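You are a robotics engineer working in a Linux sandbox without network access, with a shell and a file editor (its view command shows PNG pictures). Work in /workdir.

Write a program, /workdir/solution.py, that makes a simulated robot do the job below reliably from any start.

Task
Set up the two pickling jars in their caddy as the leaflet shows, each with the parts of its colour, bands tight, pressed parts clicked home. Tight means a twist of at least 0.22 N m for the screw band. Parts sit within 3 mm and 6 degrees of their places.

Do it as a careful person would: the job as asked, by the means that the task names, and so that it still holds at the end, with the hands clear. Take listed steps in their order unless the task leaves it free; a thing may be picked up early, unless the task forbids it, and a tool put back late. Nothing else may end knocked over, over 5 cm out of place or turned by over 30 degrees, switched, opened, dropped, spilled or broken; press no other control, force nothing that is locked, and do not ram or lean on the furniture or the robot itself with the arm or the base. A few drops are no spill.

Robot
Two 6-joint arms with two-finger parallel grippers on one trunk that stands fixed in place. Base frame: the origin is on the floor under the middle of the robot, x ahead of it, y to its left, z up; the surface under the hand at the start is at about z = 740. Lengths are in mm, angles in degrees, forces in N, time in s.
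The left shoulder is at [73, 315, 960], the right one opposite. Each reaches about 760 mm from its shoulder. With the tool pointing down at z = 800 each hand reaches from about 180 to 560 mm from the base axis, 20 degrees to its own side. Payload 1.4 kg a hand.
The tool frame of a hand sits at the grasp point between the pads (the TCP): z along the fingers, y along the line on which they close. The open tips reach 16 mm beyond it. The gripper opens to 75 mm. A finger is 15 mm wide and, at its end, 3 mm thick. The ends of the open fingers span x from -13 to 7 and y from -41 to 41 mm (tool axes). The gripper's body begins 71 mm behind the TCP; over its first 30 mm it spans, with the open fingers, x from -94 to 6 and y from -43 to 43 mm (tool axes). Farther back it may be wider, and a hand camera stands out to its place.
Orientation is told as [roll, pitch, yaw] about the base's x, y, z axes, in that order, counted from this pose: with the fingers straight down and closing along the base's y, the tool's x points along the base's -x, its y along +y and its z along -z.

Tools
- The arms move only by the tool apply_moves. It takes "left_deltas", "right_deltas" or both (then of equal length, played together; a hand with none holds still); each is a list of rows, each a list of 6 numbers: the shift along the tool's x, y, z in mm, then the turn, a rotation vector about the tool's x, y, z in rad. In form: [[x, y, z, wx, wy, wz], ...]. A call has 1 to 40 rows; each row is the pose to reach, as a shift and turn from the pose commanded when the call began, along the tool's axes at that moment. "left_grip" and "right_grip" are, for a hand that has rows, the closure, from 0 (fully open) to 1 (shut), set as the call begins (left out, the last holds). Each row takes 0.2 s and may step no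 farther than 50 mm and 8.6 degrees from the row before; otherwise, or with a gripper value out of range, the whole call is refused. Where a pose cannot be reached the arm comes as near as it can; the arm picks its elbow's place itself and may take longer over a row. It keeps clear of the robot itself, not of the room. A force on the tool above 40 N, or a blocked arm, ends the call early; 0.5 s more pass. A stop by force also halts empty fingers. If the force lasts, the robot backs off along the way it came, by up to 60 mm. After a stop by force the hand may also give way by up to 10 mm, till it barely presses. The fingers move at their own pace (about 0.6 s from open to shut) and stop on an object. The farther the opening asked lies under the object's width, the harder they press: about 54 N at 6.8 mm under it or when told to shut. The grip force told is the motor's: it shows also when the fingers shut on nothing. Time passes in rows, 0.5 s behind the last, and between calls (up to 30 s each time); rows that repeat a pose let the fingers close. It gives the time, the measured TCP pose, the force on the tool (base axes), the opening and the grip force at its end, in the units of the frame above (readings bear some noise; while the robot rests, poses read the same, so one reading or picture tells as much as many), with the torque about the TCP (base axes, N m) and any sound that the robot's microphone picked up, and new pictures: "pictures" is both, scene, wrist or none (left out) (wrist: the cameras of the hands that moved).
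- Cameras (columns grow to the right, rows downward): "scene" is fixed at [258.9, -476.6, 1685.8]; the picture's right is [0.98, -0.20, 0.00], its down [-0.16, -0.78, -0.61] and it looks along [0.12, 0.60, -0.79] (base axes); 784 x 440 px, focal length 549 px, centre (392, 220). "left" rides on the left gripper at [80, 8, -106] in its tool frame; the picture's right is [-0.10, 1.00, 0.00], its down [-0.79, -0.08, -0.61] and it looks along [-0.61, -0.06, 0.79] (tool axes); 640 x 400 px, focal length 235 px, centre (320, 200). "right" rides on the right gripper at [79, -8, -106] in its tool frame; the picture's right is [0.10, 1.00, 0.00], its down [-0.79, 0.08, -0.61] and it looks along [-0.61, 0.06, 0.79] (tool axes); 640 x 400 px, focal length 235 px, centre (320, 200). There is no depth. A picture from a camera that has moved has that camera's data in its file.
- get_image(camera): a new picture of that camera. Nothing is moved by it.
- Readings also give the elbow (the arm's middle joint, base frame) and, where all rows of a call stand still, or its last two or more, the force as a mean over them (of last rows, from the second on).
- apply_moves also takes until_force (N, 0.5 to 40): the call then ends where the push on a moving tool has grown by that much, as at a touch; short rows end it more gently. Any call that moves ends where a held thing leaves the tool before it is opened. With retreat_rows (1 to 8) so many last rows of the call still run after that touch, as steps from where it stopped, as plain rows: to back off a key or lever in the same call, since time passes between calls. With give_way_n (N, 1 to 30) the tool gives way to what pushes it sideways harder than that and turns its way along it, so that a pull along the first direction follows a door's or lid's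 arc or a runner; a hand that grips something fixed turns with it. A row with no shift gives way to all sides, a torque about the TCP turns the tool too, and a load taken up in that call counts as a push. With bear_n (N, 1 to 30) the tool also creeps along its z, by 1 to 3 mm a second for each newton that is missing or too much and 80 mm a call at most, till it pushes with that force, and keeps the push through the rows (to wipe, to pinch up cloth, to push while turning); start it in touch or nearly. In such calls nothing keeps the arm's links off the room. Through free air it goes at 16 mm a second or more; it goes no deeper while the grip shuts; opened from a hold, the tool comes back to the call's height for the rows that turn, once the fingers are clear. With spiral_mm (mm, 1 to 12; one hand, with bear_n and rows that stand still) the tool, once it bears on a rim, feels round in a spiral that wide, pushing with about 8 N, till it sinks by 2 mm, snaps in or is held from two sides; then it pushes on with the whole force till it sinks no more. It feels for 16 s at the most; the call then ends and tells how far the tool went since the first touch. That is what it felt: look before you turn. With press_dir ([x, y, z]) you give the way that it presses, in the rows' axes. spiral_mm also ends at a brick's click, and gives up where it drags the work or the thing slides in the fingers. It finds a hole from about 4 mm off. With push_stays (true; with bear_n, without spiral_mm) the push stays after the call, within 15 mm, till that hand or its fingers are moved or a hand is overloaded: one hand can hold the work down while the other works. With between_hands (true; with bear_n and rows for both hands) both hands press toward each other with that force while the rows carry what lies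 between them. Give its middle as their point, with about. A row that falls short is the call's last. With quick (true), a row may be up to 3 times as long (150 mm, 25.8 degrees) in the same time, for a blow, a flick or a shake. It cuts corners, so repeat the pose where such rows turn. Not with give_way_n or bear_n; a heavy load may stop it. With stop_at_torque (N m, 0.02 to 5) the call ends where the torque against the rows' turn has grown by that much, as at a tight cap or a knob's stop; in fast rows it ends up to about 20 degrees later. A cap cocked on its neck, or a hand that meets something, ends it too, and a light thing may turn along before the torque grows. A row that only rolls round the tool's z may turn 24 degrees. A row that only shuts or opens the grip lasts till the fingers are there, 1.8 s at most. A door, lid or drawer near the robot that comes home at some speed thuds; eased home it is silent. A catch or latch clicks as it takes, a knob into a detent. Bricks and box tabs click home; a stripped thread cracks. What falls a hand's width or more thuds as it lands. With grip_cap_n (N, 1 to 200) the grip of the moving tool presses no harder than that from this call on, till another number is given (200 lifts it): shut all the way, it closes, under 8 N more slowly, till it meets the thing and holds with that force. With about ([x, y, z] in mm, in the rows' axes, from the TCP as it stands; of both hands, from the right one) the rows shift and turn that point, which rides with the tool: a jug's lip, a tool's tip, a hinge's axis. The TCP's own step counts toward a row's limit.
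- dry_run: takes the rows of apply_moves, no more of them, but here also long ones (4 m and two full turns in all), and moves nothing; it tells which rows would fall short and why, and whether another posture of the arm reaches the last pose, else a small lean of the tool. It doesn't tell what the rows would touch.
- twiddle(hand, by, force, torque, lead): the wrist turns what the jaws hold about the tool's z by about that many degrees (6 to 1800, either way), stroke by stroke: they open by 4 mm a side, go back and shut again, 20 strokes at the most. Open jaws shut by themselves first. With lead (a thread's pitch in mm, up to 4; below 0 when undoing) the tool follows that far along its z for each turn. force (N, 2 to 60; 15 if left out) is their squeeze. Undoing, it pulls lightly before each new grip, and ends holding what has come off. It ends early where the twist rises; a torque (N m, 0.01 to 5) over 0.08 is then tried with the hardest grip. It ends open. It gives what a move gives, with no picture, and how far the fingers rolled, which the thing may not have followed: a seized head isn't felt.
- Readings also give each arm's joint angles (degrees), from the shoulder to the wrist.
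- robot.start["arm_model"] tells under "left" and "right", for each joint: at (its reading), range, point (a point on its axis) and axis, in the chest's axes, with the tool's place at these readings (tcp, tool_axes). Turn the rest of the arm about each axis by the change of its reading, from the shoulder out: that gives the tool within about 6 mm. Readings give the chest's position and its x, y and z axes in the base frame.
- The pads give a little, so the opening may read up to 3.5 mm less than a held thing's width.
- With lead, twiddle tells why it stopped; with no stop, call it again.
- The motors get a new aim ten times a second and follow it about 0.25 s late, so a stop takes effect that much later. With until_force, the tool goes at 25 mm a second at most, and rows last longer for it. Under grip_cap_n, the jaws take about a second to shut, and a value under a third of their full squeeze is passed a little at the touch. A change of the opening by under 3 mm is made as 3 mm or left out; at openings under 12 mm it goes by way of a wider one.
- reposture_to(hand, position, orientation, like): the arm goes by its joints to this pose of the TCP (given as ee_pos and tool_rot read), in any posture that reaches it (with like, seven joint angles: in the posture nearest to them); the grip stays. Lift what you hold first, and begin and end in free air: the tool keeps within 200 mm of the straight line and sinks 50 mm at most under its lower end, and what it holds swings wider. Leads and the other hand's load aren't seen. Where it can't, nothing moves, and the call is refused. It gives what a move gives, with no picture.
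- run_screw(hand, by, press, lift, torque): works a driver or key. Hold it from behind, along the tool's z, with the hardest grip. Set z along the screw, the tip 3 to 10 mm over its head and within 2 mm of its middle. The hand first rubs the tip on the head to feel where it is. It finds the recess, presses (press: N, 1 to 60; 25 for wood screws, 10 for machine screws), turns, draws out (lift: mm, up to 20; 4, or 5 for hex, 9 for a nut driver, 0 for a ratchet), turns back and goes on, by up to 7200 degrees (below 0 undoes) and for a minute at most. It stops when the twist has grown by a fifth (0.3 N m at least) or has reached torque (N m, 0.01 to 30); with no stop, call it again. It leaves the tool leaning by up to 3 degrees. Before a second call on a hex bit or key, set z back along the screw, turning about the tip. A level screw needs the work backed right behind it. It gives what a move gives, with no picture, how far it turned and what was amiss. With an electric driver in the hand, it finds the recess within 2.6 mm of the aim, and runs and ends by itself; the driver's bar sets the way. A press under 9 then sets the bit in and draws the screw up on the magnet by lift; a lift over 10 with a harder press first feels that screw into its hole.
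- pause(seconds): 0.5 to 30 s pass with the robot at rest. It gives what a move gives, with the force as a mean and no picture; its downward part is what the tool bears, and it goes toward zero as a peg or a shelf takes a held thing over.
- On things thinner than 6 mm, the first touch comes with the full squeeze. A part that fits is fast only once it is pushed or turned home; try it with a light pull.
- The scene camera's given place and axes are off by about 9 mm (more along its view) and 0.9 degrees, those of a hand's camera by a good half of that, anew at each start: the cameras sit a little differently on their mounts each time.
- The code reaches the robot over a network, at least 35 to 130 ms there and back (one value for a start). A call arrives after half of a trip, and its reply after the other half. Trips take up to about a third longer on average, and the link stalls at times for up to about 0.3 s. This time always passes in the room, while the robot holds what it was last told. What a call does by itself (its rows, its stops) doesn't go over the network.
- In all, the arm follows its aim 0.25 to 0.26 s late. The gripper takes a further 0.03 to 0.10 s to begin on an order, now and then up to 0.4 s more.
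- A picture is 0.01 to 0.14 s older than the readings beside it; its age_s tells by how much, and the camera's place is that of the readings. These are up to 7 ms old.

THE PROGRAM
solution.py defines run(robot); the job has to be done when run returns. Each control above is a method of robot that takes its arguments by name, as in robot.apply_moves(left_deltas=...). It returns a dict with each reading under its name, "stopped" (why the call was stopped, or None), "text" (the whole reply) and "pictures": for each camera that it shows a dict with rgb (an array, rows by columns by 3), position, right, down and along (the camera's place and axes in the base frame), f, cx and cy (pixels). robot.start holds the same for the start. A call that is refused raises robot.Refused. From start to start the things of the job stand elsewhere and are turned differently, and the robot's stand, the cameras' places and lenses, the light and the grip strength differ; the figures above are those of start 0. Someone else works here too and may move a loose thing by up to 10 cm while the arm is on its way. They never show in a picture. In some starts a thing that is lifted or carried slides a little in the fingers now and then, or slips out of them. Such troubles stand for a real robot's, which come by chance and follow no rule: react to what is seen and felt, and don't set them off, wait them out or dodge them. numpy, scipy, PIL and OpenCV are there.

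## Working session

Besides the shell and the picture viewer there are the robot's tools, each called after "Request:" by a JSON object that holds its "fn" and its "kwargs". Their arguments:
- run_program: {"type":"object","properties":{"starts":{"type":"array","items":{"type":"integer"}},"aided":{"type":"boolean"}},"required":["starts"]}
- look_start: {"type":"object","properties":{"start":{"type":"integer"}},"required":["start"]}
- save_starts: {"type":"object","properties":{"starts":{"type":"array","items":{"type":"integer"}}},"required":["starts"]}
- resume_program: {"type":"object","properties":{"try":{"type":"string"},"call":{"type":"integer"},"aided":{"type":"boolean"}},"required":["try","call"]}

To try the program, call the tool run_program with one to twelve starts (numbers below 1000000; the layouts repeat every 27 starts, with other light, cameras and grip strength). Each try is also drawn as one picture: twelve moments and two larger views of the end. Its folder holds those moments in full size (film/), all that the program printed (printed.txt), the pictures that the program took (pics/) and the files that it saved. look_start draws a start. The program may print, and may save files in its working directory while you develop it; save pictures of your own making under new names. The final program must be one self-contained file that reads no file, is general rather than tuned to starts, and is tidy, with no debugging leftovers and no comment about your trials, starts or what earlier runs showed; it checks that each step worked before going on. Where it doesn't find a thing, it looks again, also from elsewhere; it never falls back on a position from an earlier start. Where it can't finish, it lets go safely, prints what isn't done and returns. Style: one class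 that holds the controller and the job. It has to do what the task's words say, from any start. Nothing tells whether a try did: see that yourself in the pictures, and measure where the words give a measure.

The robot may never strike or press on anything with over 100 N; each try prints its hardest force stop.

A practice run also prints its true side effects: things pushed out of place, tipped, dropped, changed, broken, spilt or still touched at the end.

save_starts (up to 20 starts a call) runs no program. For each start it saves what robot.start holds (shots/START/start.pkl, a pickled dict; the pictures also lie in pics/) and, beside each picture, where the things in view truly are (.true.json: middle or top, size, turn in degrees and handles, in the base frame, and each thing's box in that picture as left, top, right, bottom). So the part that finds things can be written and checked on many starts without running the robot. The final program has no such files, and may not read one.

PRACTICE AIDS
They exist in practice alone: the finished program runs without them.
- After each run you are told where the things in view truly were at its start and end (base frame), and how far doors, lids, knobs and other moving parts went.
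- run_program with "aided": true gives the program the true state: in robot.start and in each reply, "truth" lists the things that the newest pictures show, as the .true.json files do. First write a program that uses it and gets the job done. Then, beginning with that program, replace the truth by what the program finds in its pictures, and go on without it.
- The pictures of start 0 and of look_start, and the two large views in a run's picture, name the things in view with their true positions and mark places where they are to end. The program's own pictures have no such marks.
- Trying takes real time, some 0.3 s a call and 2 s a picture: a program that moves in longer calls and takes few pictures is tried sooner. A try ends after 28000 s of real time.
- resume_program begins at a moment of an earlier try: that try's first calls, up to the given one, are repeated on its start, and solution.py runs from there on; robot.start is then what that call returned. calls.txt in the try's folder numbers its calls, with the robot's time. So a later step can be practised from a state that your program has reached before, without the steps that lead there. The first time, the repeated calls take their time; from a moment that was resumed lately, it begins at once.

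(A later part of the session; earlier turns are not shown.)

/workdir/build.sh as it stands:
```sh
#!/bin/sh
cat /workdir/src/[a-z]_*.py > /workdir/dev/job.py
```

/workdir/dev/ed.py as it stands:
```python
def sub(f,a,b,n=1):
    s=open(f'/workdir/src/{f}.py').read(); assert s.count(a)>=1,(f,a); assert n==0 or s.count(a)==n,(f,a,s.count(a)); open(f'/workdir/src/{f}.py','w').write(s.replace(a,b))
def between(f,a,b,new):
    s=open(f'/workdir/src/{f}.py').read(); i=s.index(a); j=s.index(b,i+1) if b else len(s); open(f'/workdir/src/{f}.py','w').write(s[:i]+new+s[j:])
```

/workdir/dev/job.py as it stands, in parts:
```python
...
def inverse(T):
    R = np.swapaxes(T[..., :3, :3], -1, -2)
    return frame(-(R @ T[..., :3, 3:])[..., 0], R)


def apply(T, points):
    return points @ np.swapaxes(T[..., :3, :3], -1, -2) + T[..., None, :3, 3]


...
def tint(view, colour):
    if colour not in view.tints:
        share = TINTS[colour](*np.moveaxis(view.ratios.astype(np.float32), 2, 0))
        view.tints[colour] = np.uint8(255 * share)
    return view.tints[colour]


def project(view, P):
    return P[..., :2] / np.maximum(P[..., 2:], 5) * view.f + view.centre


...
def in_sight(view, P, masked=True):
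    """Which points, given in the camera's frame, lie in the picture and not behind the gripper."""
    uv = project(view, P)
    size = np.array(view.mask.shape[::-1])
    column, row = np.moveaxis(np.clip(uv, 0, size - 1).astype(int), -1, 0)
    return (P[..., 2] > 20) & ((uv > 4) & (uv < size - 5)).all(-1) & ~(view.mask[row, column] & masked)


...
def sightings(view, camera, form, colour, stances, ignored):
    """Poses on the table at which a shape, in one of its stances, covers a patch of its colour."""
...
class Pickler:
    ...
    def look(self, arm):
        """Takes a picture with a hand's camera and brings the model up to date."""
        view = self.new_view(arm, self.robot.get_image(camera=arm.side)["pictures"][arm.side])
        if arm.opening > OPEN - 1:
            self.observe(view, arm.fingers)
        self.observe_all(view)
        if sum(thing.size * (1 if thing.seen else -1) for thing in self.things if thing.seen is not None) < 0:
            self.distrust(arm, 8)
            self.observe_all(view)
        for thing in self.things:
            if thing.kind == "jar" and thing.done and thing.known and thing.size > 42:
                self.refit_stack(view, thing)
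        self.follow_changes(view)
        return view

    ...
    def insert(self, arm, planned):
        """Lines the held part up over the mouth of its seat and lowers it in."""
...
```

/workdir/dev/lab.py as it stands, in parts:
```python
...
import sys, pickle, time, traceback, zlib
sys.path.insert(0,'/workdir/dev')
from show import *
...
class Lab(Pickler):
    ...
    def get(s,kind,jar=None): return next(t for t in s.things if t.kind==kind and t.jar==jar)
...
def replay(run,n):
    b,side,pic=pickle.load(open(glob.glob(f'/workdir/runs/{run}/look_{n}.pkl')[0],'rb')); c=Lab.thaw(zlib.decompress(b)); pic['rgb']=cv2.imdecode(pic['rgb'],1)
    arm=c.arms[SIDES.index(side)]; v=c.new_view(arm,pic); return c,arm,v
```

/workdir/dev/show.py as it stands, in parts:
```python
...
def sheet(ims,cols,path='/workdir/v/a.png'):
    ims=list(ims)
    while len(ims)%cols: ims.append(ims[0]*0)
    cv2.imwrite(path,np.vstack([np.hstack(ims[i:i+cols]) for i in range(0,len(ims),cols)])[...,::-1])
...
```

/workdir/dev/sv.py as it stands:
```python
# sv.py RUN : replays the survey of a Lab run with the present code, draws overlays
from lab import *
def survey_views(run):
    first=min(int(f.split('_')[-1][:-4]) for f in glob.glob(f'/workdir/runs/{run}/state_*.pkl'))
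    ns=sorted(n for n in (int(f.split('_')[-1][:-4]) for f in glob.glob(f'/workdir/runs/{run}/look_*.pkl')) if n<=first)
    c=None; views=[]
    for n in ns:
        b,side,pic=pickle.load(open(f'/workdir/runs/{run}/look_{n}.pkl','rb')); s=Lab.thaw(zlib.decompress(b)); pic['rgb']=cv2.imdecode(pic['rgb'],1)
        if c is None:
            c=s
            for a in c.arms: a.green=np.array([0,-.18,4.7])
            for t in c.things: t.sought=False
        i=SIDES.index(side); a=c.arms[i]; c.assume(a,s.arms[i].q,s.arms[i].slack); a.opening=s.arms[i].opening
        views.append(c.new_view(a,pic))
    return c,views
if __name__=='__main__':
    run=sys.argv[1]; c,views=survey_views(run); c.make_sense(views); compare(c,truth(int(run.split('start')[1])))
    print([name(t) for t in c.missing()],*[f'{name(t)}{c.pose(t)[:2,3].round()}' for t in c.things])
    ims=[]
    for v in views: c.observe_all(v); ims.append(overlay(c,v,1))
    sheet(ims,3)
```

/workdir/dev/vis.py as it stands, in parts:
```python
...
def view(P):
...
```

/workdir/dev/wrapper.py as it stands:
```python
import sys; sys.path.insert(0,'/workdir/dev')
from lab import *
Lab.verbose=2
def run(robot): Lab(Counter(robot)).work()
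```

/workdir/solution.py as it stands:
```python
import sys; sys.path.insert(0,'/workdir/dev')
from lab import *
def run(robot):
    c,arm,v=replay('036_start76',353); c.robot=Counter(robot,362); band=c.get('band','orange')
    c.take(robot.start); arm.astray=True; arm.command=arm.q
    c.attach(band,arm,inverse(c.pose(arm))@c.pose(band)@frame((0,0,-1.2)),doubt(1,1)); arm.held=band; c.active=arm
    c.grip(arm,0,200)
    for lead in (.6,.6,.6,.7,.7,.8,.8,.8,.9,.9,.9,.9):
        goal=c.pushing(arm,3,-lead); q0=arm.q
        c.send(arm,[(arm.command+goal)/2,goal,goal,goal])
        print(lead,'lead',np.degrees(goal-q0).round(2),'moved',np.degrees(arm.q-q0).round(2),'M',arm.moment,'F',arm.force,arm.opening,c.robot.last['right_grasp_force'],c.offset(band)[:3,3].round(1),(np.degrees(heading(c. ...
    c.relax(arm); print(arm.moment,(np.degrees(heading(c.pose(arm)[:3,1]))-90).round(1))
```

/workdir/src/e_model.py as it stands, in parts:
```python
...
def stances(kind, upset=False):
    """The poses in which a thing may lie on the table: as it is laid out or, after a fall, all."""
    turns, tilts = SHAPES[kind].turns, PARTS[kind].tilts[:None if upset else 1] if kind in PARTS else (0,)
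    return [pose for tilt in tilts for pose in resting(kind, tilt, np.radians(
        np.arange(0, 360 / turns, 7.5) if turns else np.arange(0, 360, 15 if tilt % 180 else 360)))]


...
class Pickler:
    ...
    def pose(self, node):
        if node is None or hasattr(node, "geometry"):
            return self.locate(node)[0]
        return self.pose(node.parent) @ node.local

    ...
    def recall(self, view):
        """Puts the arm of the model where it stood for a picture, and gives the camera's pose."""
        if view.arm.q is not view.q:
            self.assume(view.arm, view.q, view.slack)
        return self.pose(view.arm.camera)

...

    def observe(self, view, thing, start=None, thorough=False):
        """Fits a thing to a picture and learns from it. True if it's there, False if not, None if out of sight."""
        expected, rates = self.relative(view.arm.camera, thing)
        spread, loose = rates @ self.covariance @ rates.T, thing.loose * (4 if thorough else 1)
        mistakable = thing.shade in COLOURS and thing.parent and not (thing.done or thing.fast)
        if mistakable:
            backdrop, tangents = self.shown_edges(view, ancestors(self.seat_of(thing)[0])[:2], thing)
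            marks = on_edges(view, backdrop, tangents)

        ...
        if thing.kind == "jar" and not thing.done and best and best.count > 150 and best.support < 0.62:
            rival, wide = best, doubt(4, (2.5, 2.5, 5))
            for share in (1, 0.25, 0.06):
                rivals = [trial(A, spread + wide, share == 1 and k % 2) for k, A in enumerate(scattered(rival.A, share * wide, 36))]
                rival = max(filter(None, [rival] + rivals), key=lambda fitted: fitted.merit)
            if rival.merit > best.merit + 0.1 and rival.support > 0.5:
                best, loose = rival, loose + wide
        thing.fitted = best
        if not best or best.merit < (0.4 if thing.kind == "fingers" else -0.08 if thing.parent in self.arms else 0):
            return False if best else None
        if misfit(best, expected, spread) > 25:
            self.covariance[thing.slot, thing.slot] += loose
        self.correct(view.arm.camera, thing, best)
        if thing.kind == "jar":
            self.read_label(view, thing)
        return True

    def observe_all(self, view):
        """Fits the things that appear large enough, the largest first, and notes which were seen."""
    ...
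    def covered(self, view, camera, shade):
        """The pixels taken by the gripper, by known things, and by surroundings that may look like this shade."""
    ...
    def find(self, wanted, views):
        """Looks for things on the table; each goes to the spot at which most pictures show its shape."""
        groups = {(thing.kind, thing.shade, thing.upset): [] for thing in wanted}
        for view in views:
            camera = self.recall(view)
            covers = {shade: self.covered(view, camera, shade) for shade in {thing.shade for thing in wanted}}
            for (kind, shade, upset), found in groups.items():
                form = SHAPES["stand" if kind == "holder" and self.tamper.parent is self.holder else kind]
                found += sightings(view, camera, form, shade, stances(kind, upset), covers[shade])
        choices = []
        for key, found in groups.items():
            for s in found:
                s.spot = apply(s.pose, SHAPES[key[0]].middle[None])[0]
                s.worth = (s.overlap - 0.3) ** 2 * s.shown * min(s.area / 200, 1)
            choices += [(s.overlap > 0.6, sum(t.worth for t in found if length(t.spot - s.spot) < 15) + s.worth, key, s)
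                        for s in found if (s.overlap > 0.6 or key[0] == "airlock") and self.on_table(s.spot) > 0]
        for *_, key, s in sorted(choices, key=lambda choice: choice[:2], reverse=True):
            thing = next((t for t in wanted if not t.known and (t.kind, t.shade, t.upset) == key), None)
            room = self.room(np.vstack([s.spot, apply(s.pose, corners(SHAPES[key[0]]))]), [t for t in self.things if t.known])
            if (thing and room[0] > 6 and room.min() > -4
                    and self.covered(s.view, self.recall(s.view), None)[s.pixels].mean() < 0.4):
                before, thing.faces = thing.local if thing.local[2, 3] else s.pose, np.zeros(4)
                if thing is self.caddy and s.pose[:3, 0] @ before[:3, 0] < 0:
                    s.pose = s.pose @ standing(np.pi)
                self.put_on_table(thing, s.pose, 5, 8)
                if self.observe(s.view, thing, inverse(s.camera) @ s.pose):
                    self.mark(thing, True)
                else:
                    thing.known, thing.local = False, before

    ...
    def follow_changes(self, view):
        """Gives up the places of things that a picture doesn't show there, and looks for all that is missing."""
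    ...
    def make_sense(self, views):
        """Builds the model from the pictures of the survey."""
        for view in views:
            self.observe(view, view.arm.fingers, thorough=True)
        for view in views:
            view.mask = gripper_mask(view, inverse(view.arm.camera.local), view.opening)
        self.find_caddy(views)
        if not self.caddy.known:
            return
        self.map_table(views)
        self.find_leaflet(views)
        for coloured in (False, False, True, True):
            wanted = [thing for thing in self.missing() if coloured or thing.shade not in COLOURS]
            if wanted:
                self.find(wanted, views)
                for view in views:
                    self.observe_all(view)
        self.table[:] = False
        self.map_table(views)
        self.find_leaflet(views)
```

```bash
cd /workdir/dev && cat > /tmp/t.py <<'EOF'
import sys; sys.path.insert(0,'/workdir/dev')
from lab import *
ims=[]
for n in sorted(int(f.split('_')[-1][:-4]) for f in glob.glob('/workdir/runs/036_start75/look_*.pkl')):
    if not (n<60 or 499<n<540): continue
    c,arm,v=replay('036_start75',n); cam=c.recall(v); P=apply(inverse(cam),np.array([[232,-19,747.]]))
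    if in_sight(v,P)[0]:
        uv=project(v,P)[0]; t=c.get('band','orange') if n>100 else c.things[7]
        if c.leaflet is None: cov=v.mask
        else: cov=c.covered(v,cam,'metal')
        S=sightings(v,cam,t.form,'metal',stances('band'),cov); print(n,uv.round(),[(s.pose[:2,3].round(),round(s.overlap,2),round(s.shown,2)) for s in S])
        a=cv2.getRectSubPix(v.rgb,(160,160),tuple(uv)); b=cv2.getRectSubPix(np.dstack([tint(v,'metal'),tint(v,'table')//2,cov.astype(np.uint8)*255]),(160,160),tuple(uv)); im=cv2.resize(np.vstack([a,b]),None,fx=1.5,fy=1.5); cv2.putText(im,str(n),(5,20),0,.6,(255,255,0),2); ims.append(im)
ims+= [ims[0]*0]*(-len(ims)%8); sheet(ims,8)
EOF
python3 /tmp/t.py
```

```text
4 [135. 186.] []
6 [202.  57.] [(array([234., -26.]), np.float64(0.53), np.float64(1.0))]
13 [492. 174.] [(array([ 552., -531.]), np.float64(0.68), np.float64(1.0))]
15 [408.  53.] [(array([ 333., -108.]), np.float64(0.31), np.float64(1.0)), (array([ 544., -520.]), np.float64(0.73), np.float64(1.0))]
30 [ 87. 365.] []
44 [595. 122.] [(array([223., -20.]), np.float64(0.41), np.float64(0.65))]
513 [388. 144.] []
522 [ 90. 368.] []
526 [ 94. 365.] []
535 [351.  25.] [(array([233., -16.]), np.float64(0.7), np.float64(0.62))]
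539 [323. 131.] []
```

View /workdir/v/a.png

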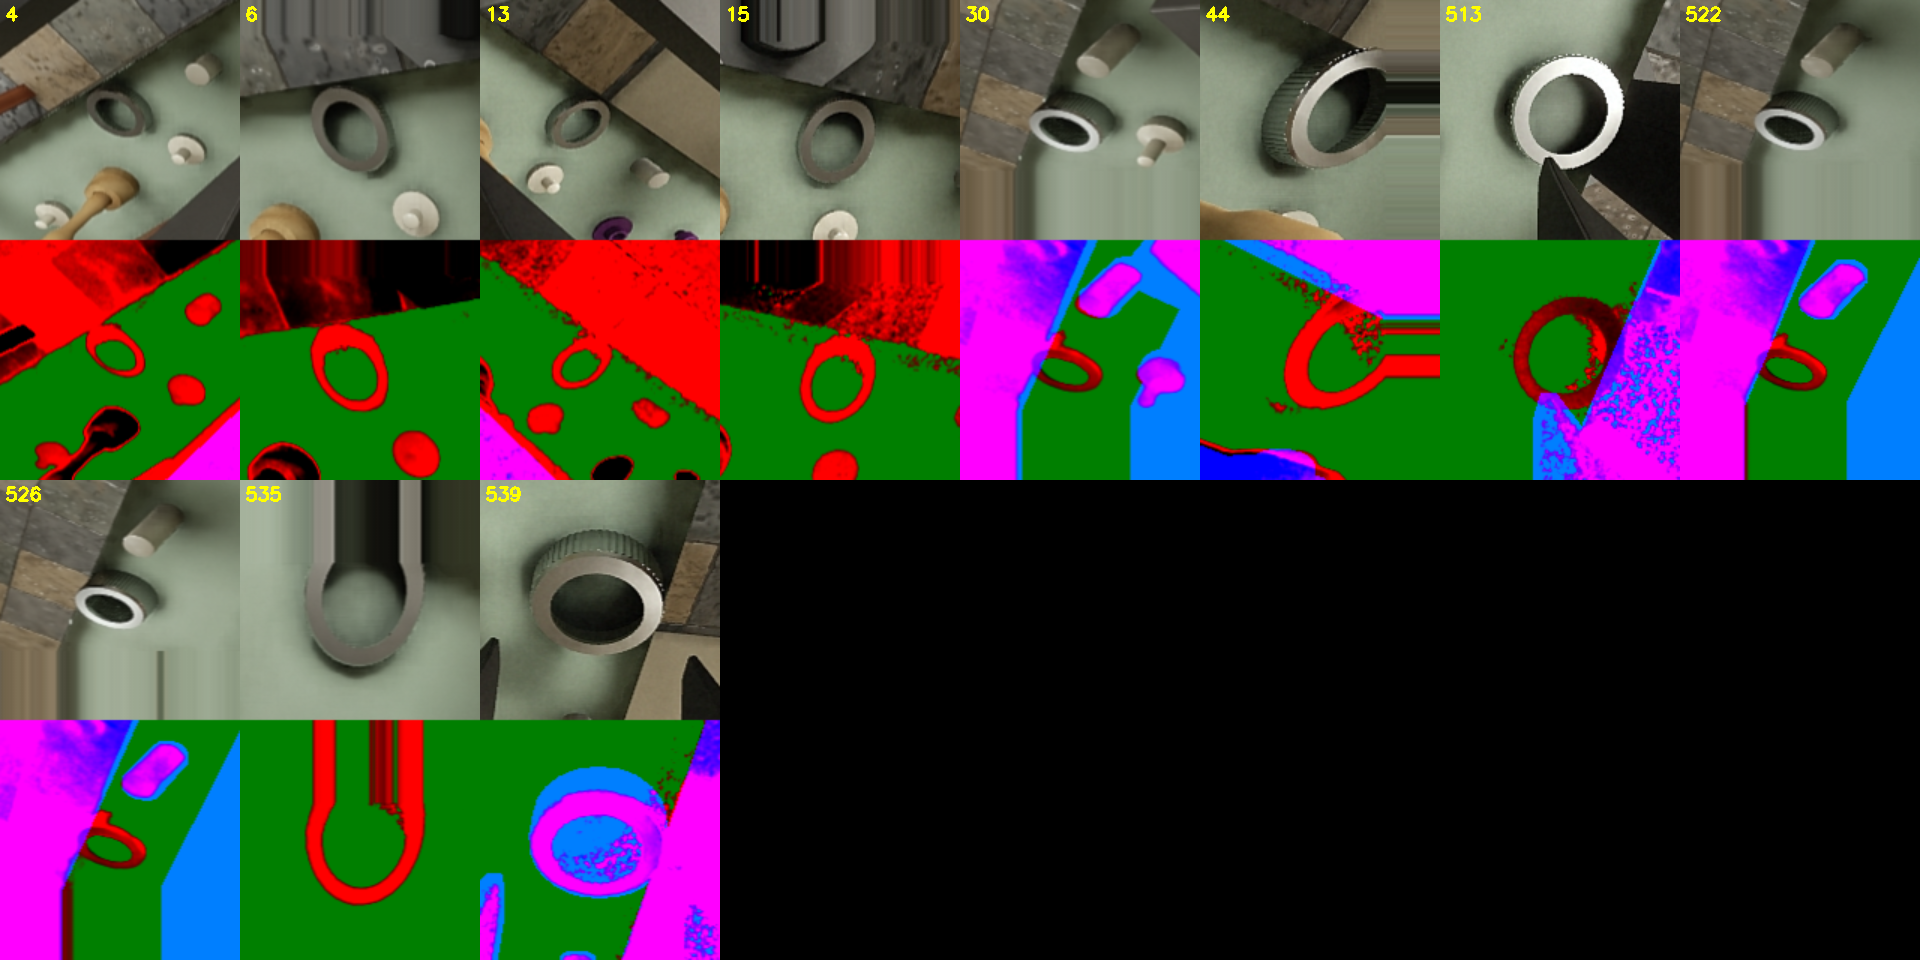

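```bash
cd /workdir/dev && python3 - <<'EOF'
from ed import *
sub('e_model','def observe(self, view, thing, start=None, thorough=False):','def observe(self, view, thing, start=None, thorough=False, least=0.0):')
sub('e_model','''best.merit < (0.4 if thing.kind == "fingers" else -0.08 if thing.parent in self.arms else 0):''','''best.merit < least - 0.08 * (thing.parent in self.arms):''')
sub('e_model','self.observe(view, view.arm.fingers, thorough=True)','self.observe(view, view.arm.fingers, thorough=True, least=0.48)')
sub('f_move','self.observe(view, arm.fingers)','self.observe(view, arm.fingers, least=0.48)')
sub('e_model','''(s.overlap > 0.6 or key[0] == "airlock")''','''(s.overlap > 0.6 or key[0] in ("airlock", "band"))''')
sub('e_model','''                if self.observe(s.view, thing, inverse(s.camera) @ s.pose):''','''                if self.observe(s.view, thing, inverse(s.camera) @ s.pose, least=0.2 * (s.overlap < 0.6 and key[0] == "band")):''')
EOF
../build.sh; cat > /tmp/t.py <<'EOF'
import sys; sys.path.insert(0,'/workdir/dev')
from lab import *
for n in (30,44,513,522,526,535):
    c,arm,v=replay('036_start75',n); t=c.things[7]; t=t if not t.known else c.things[6]; c.observe_all(v); c.follow_changes(v); print(n,t.known,t.local[:2,3].round(),getattr(t,'fitted',None) and t.fitted.support)
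EOF
python3 /tmp/t.py; cat cache.py; ls ../v/cache | head -50 | tr '\n' ' '
```

```text
30 False [0. 0.] None
44 True [230. -18.] 0.83384424
513 False [0. 0.] None
522 False [0. 0.] None
526 False [0. 0.] None
535 True [232. -19.] 0.6425968
# cache.py RUN.. : replays surveys and keeps model + views for quick tests
from sv import *
os.makedirs('/workdir/v/cache',exist_ok=True)
def cached(run):
    c,views=pickle.load(open(f'/workdir/v/cache/{run}.pkl','rb'))
    for t in c.things: t.form=SHAPES[t.kind]
    for v in views: v.tints={}
    return c,views
if __name__=='__main__':
  for run in sys.argv[1:]:
    c,views=survey_views(run); views=views[:12]; c.make_sense(views)
    for v in views: v.tints={}
    pickle.dump((c,views),open(f'/workdir/v/cache/{run}.pkl','wb'))
024_start13.pkl 024_start19.pkl 024_start25.pkl 025_start0.pkl 025_start1.pkl 025_start2.pkl 025_start3.pkl 025_start4.pkl 025_start5.pkl 025_start6.pkl 025_start7.pkl 026_start10.pkl 026_start11.pkl 026_start12.pkl 026_start14.pkl 026_start15.pkl 026_start16.pkl 026_start8.pkl 026_start9.pkl 027_start17.pkl 027_start18.pkl 027_start20.pkl 027_start21.pkl 027_start22.pkl 027_start23.pkl 027_start24.pkl 027_start26.pkl 028_start28.pkl 028_start29.pkl 028_start32.pkl 028_start33.pkl 028_start34.pkl 028_start35.pkl 028_start37.pkl 028_start46.pkl 
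```

```bash
cd /workdir/runs && for d in 035_* 036_*; do echo "$d: $(awk '/^== /{n=$2} /^  press /{split($2,a,/[][-]/); s=$0; sub(/.*off /,"",s); sub(/ F .*/,"",s); gsub(/ +/," ",s); printf "%s %d %s | ", n, (a[3]-a[2]-2)/3, s}' $d/log.txt | sed -E 's/grommet/G/g; s/airlock/A/g; s/cap/C/g; s/\[[^]]* ([-0-9.]+) ?\] tilt/\1/g')"; done
```

```text
035_start65: o.G 2 0.7 1.0 | o.G 1 -2.3 0.3 | p.G 2 1.6 0.5 | p.G 0 -1.4 0.3 | o.A 1 0.4 0.7 | p.A 1 0.7 0.2 | o.C 1 0.5 0.2 | p.C 1 0. 0.5 | 
035_start66: 
035_start67: p.G 1 -0.5 1.1 | o.G 2 1.6 0.4 | o.G 0 -2.3 0.5 | p.A 1 -0.7 0.5 | o.A 1 0.9 1.2 | p.C 1 2.4 0.8 | o.C 1 0.5 0.6 | 
035_start68: o.G 1 -0.9 0.1 | p.G 1 -0.5 0.3 | o.A 1 1.1 0.7 | p.A 1 -1.8 3.7 | o.C 1 -0.2 0.1 | p.C 1 0.5 0.1 | 
035_start70: o.G 1 -2.2 0.1 | p.G 1 -0.1 0.3 | o.A 1 0.4 0.2 | p.A 1 1. 0.8 | o.C 1 -0.4 0.4 | p.C 1 -0.5 0.3 | 
035_start71: p.G 1 -1.8 2.5 | o.G 1 -1.4 0.1 | p.A 1 0.6 1.6 | o.A 1 1. 0.7 | p.C 1 1.3 0.1 | o.C 1 -0.3 0.3 | 
036_start66: o.G 3 -3.4 0.7 | p.G 2 -1.9 0.2 | o.A 3 0.3 0.4 | p.A 3 0.1 0.7 | o.C 3 -0.1 0.4 | p.C 2 -0.3 0.3 | 
036_start72: p.G 2 -1.6 0.7 | o.G 2 -1.6 0.6 | p.A 2 -1. 0.4 | o.A 2 0.6 1.1 | p.C 2 0.5 0.7 | o.C 2 -0.3 0.7 | 
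036_start73: p.G 5 -0.8 1.0 | p.G 5 -0.9 2.4 | o.G 5 -1.8 4.6 | o.G 2 -2. 1.8 | p.A 2 -1.3 2.7 | o.A 2 1.9 1.8 | p.C 2 -0. 0.6 | o.C 2 -0.5 1.1 | 
036_start74: o.G 5 -1.1 1.1 | o.G 1 -1.9 0.5 | p.G 1 -0.9 0.1 | o.A 2 0.2 0.7 | p.A 2 0.9 0.7 | o.C 2 -0.2 0.4 | p.C 2 0.8 0.2 | 
036_start75: p.G 3 -0.8 0.7 | o.G 5 0.1 0.6 | o.G 2 -0.9 0.2 | p.A 3 0.5 0.4 | o.A 2 0.2 1.1 | p.C 2 0.8 2.1 | o.C 2 0.5 0.1 | 
036_start76: o.G 3 -3.1 0.1 | p.G 5 -0.9 1.3 | p.G 5 -0.9 0.3 | p.G 3 -1.5 0.6 | o.A 3 0.9 0.9 | p.A 2 0.2 0.1 | o.C 2 0.1 0.1 | p.C 2 0.3 0.9 | 
036_start77: o.G 5 1.7 0.7 | o.G 2 -0.8 0.5 | 
036_start78: p.G 1 -0.9 0.2 | o.G 1 -1.7 0.3 | p.A 3 -1.4 2.0 | o.A 3 0.6 0.3 | p.C 2 -0.2 0.4 | o.C 1 -0.1 0.5 | 
```

```bash
cd /workdir && ./build.sh && cp dev/wrapper.py solution.py
```

```text
(no output)
```

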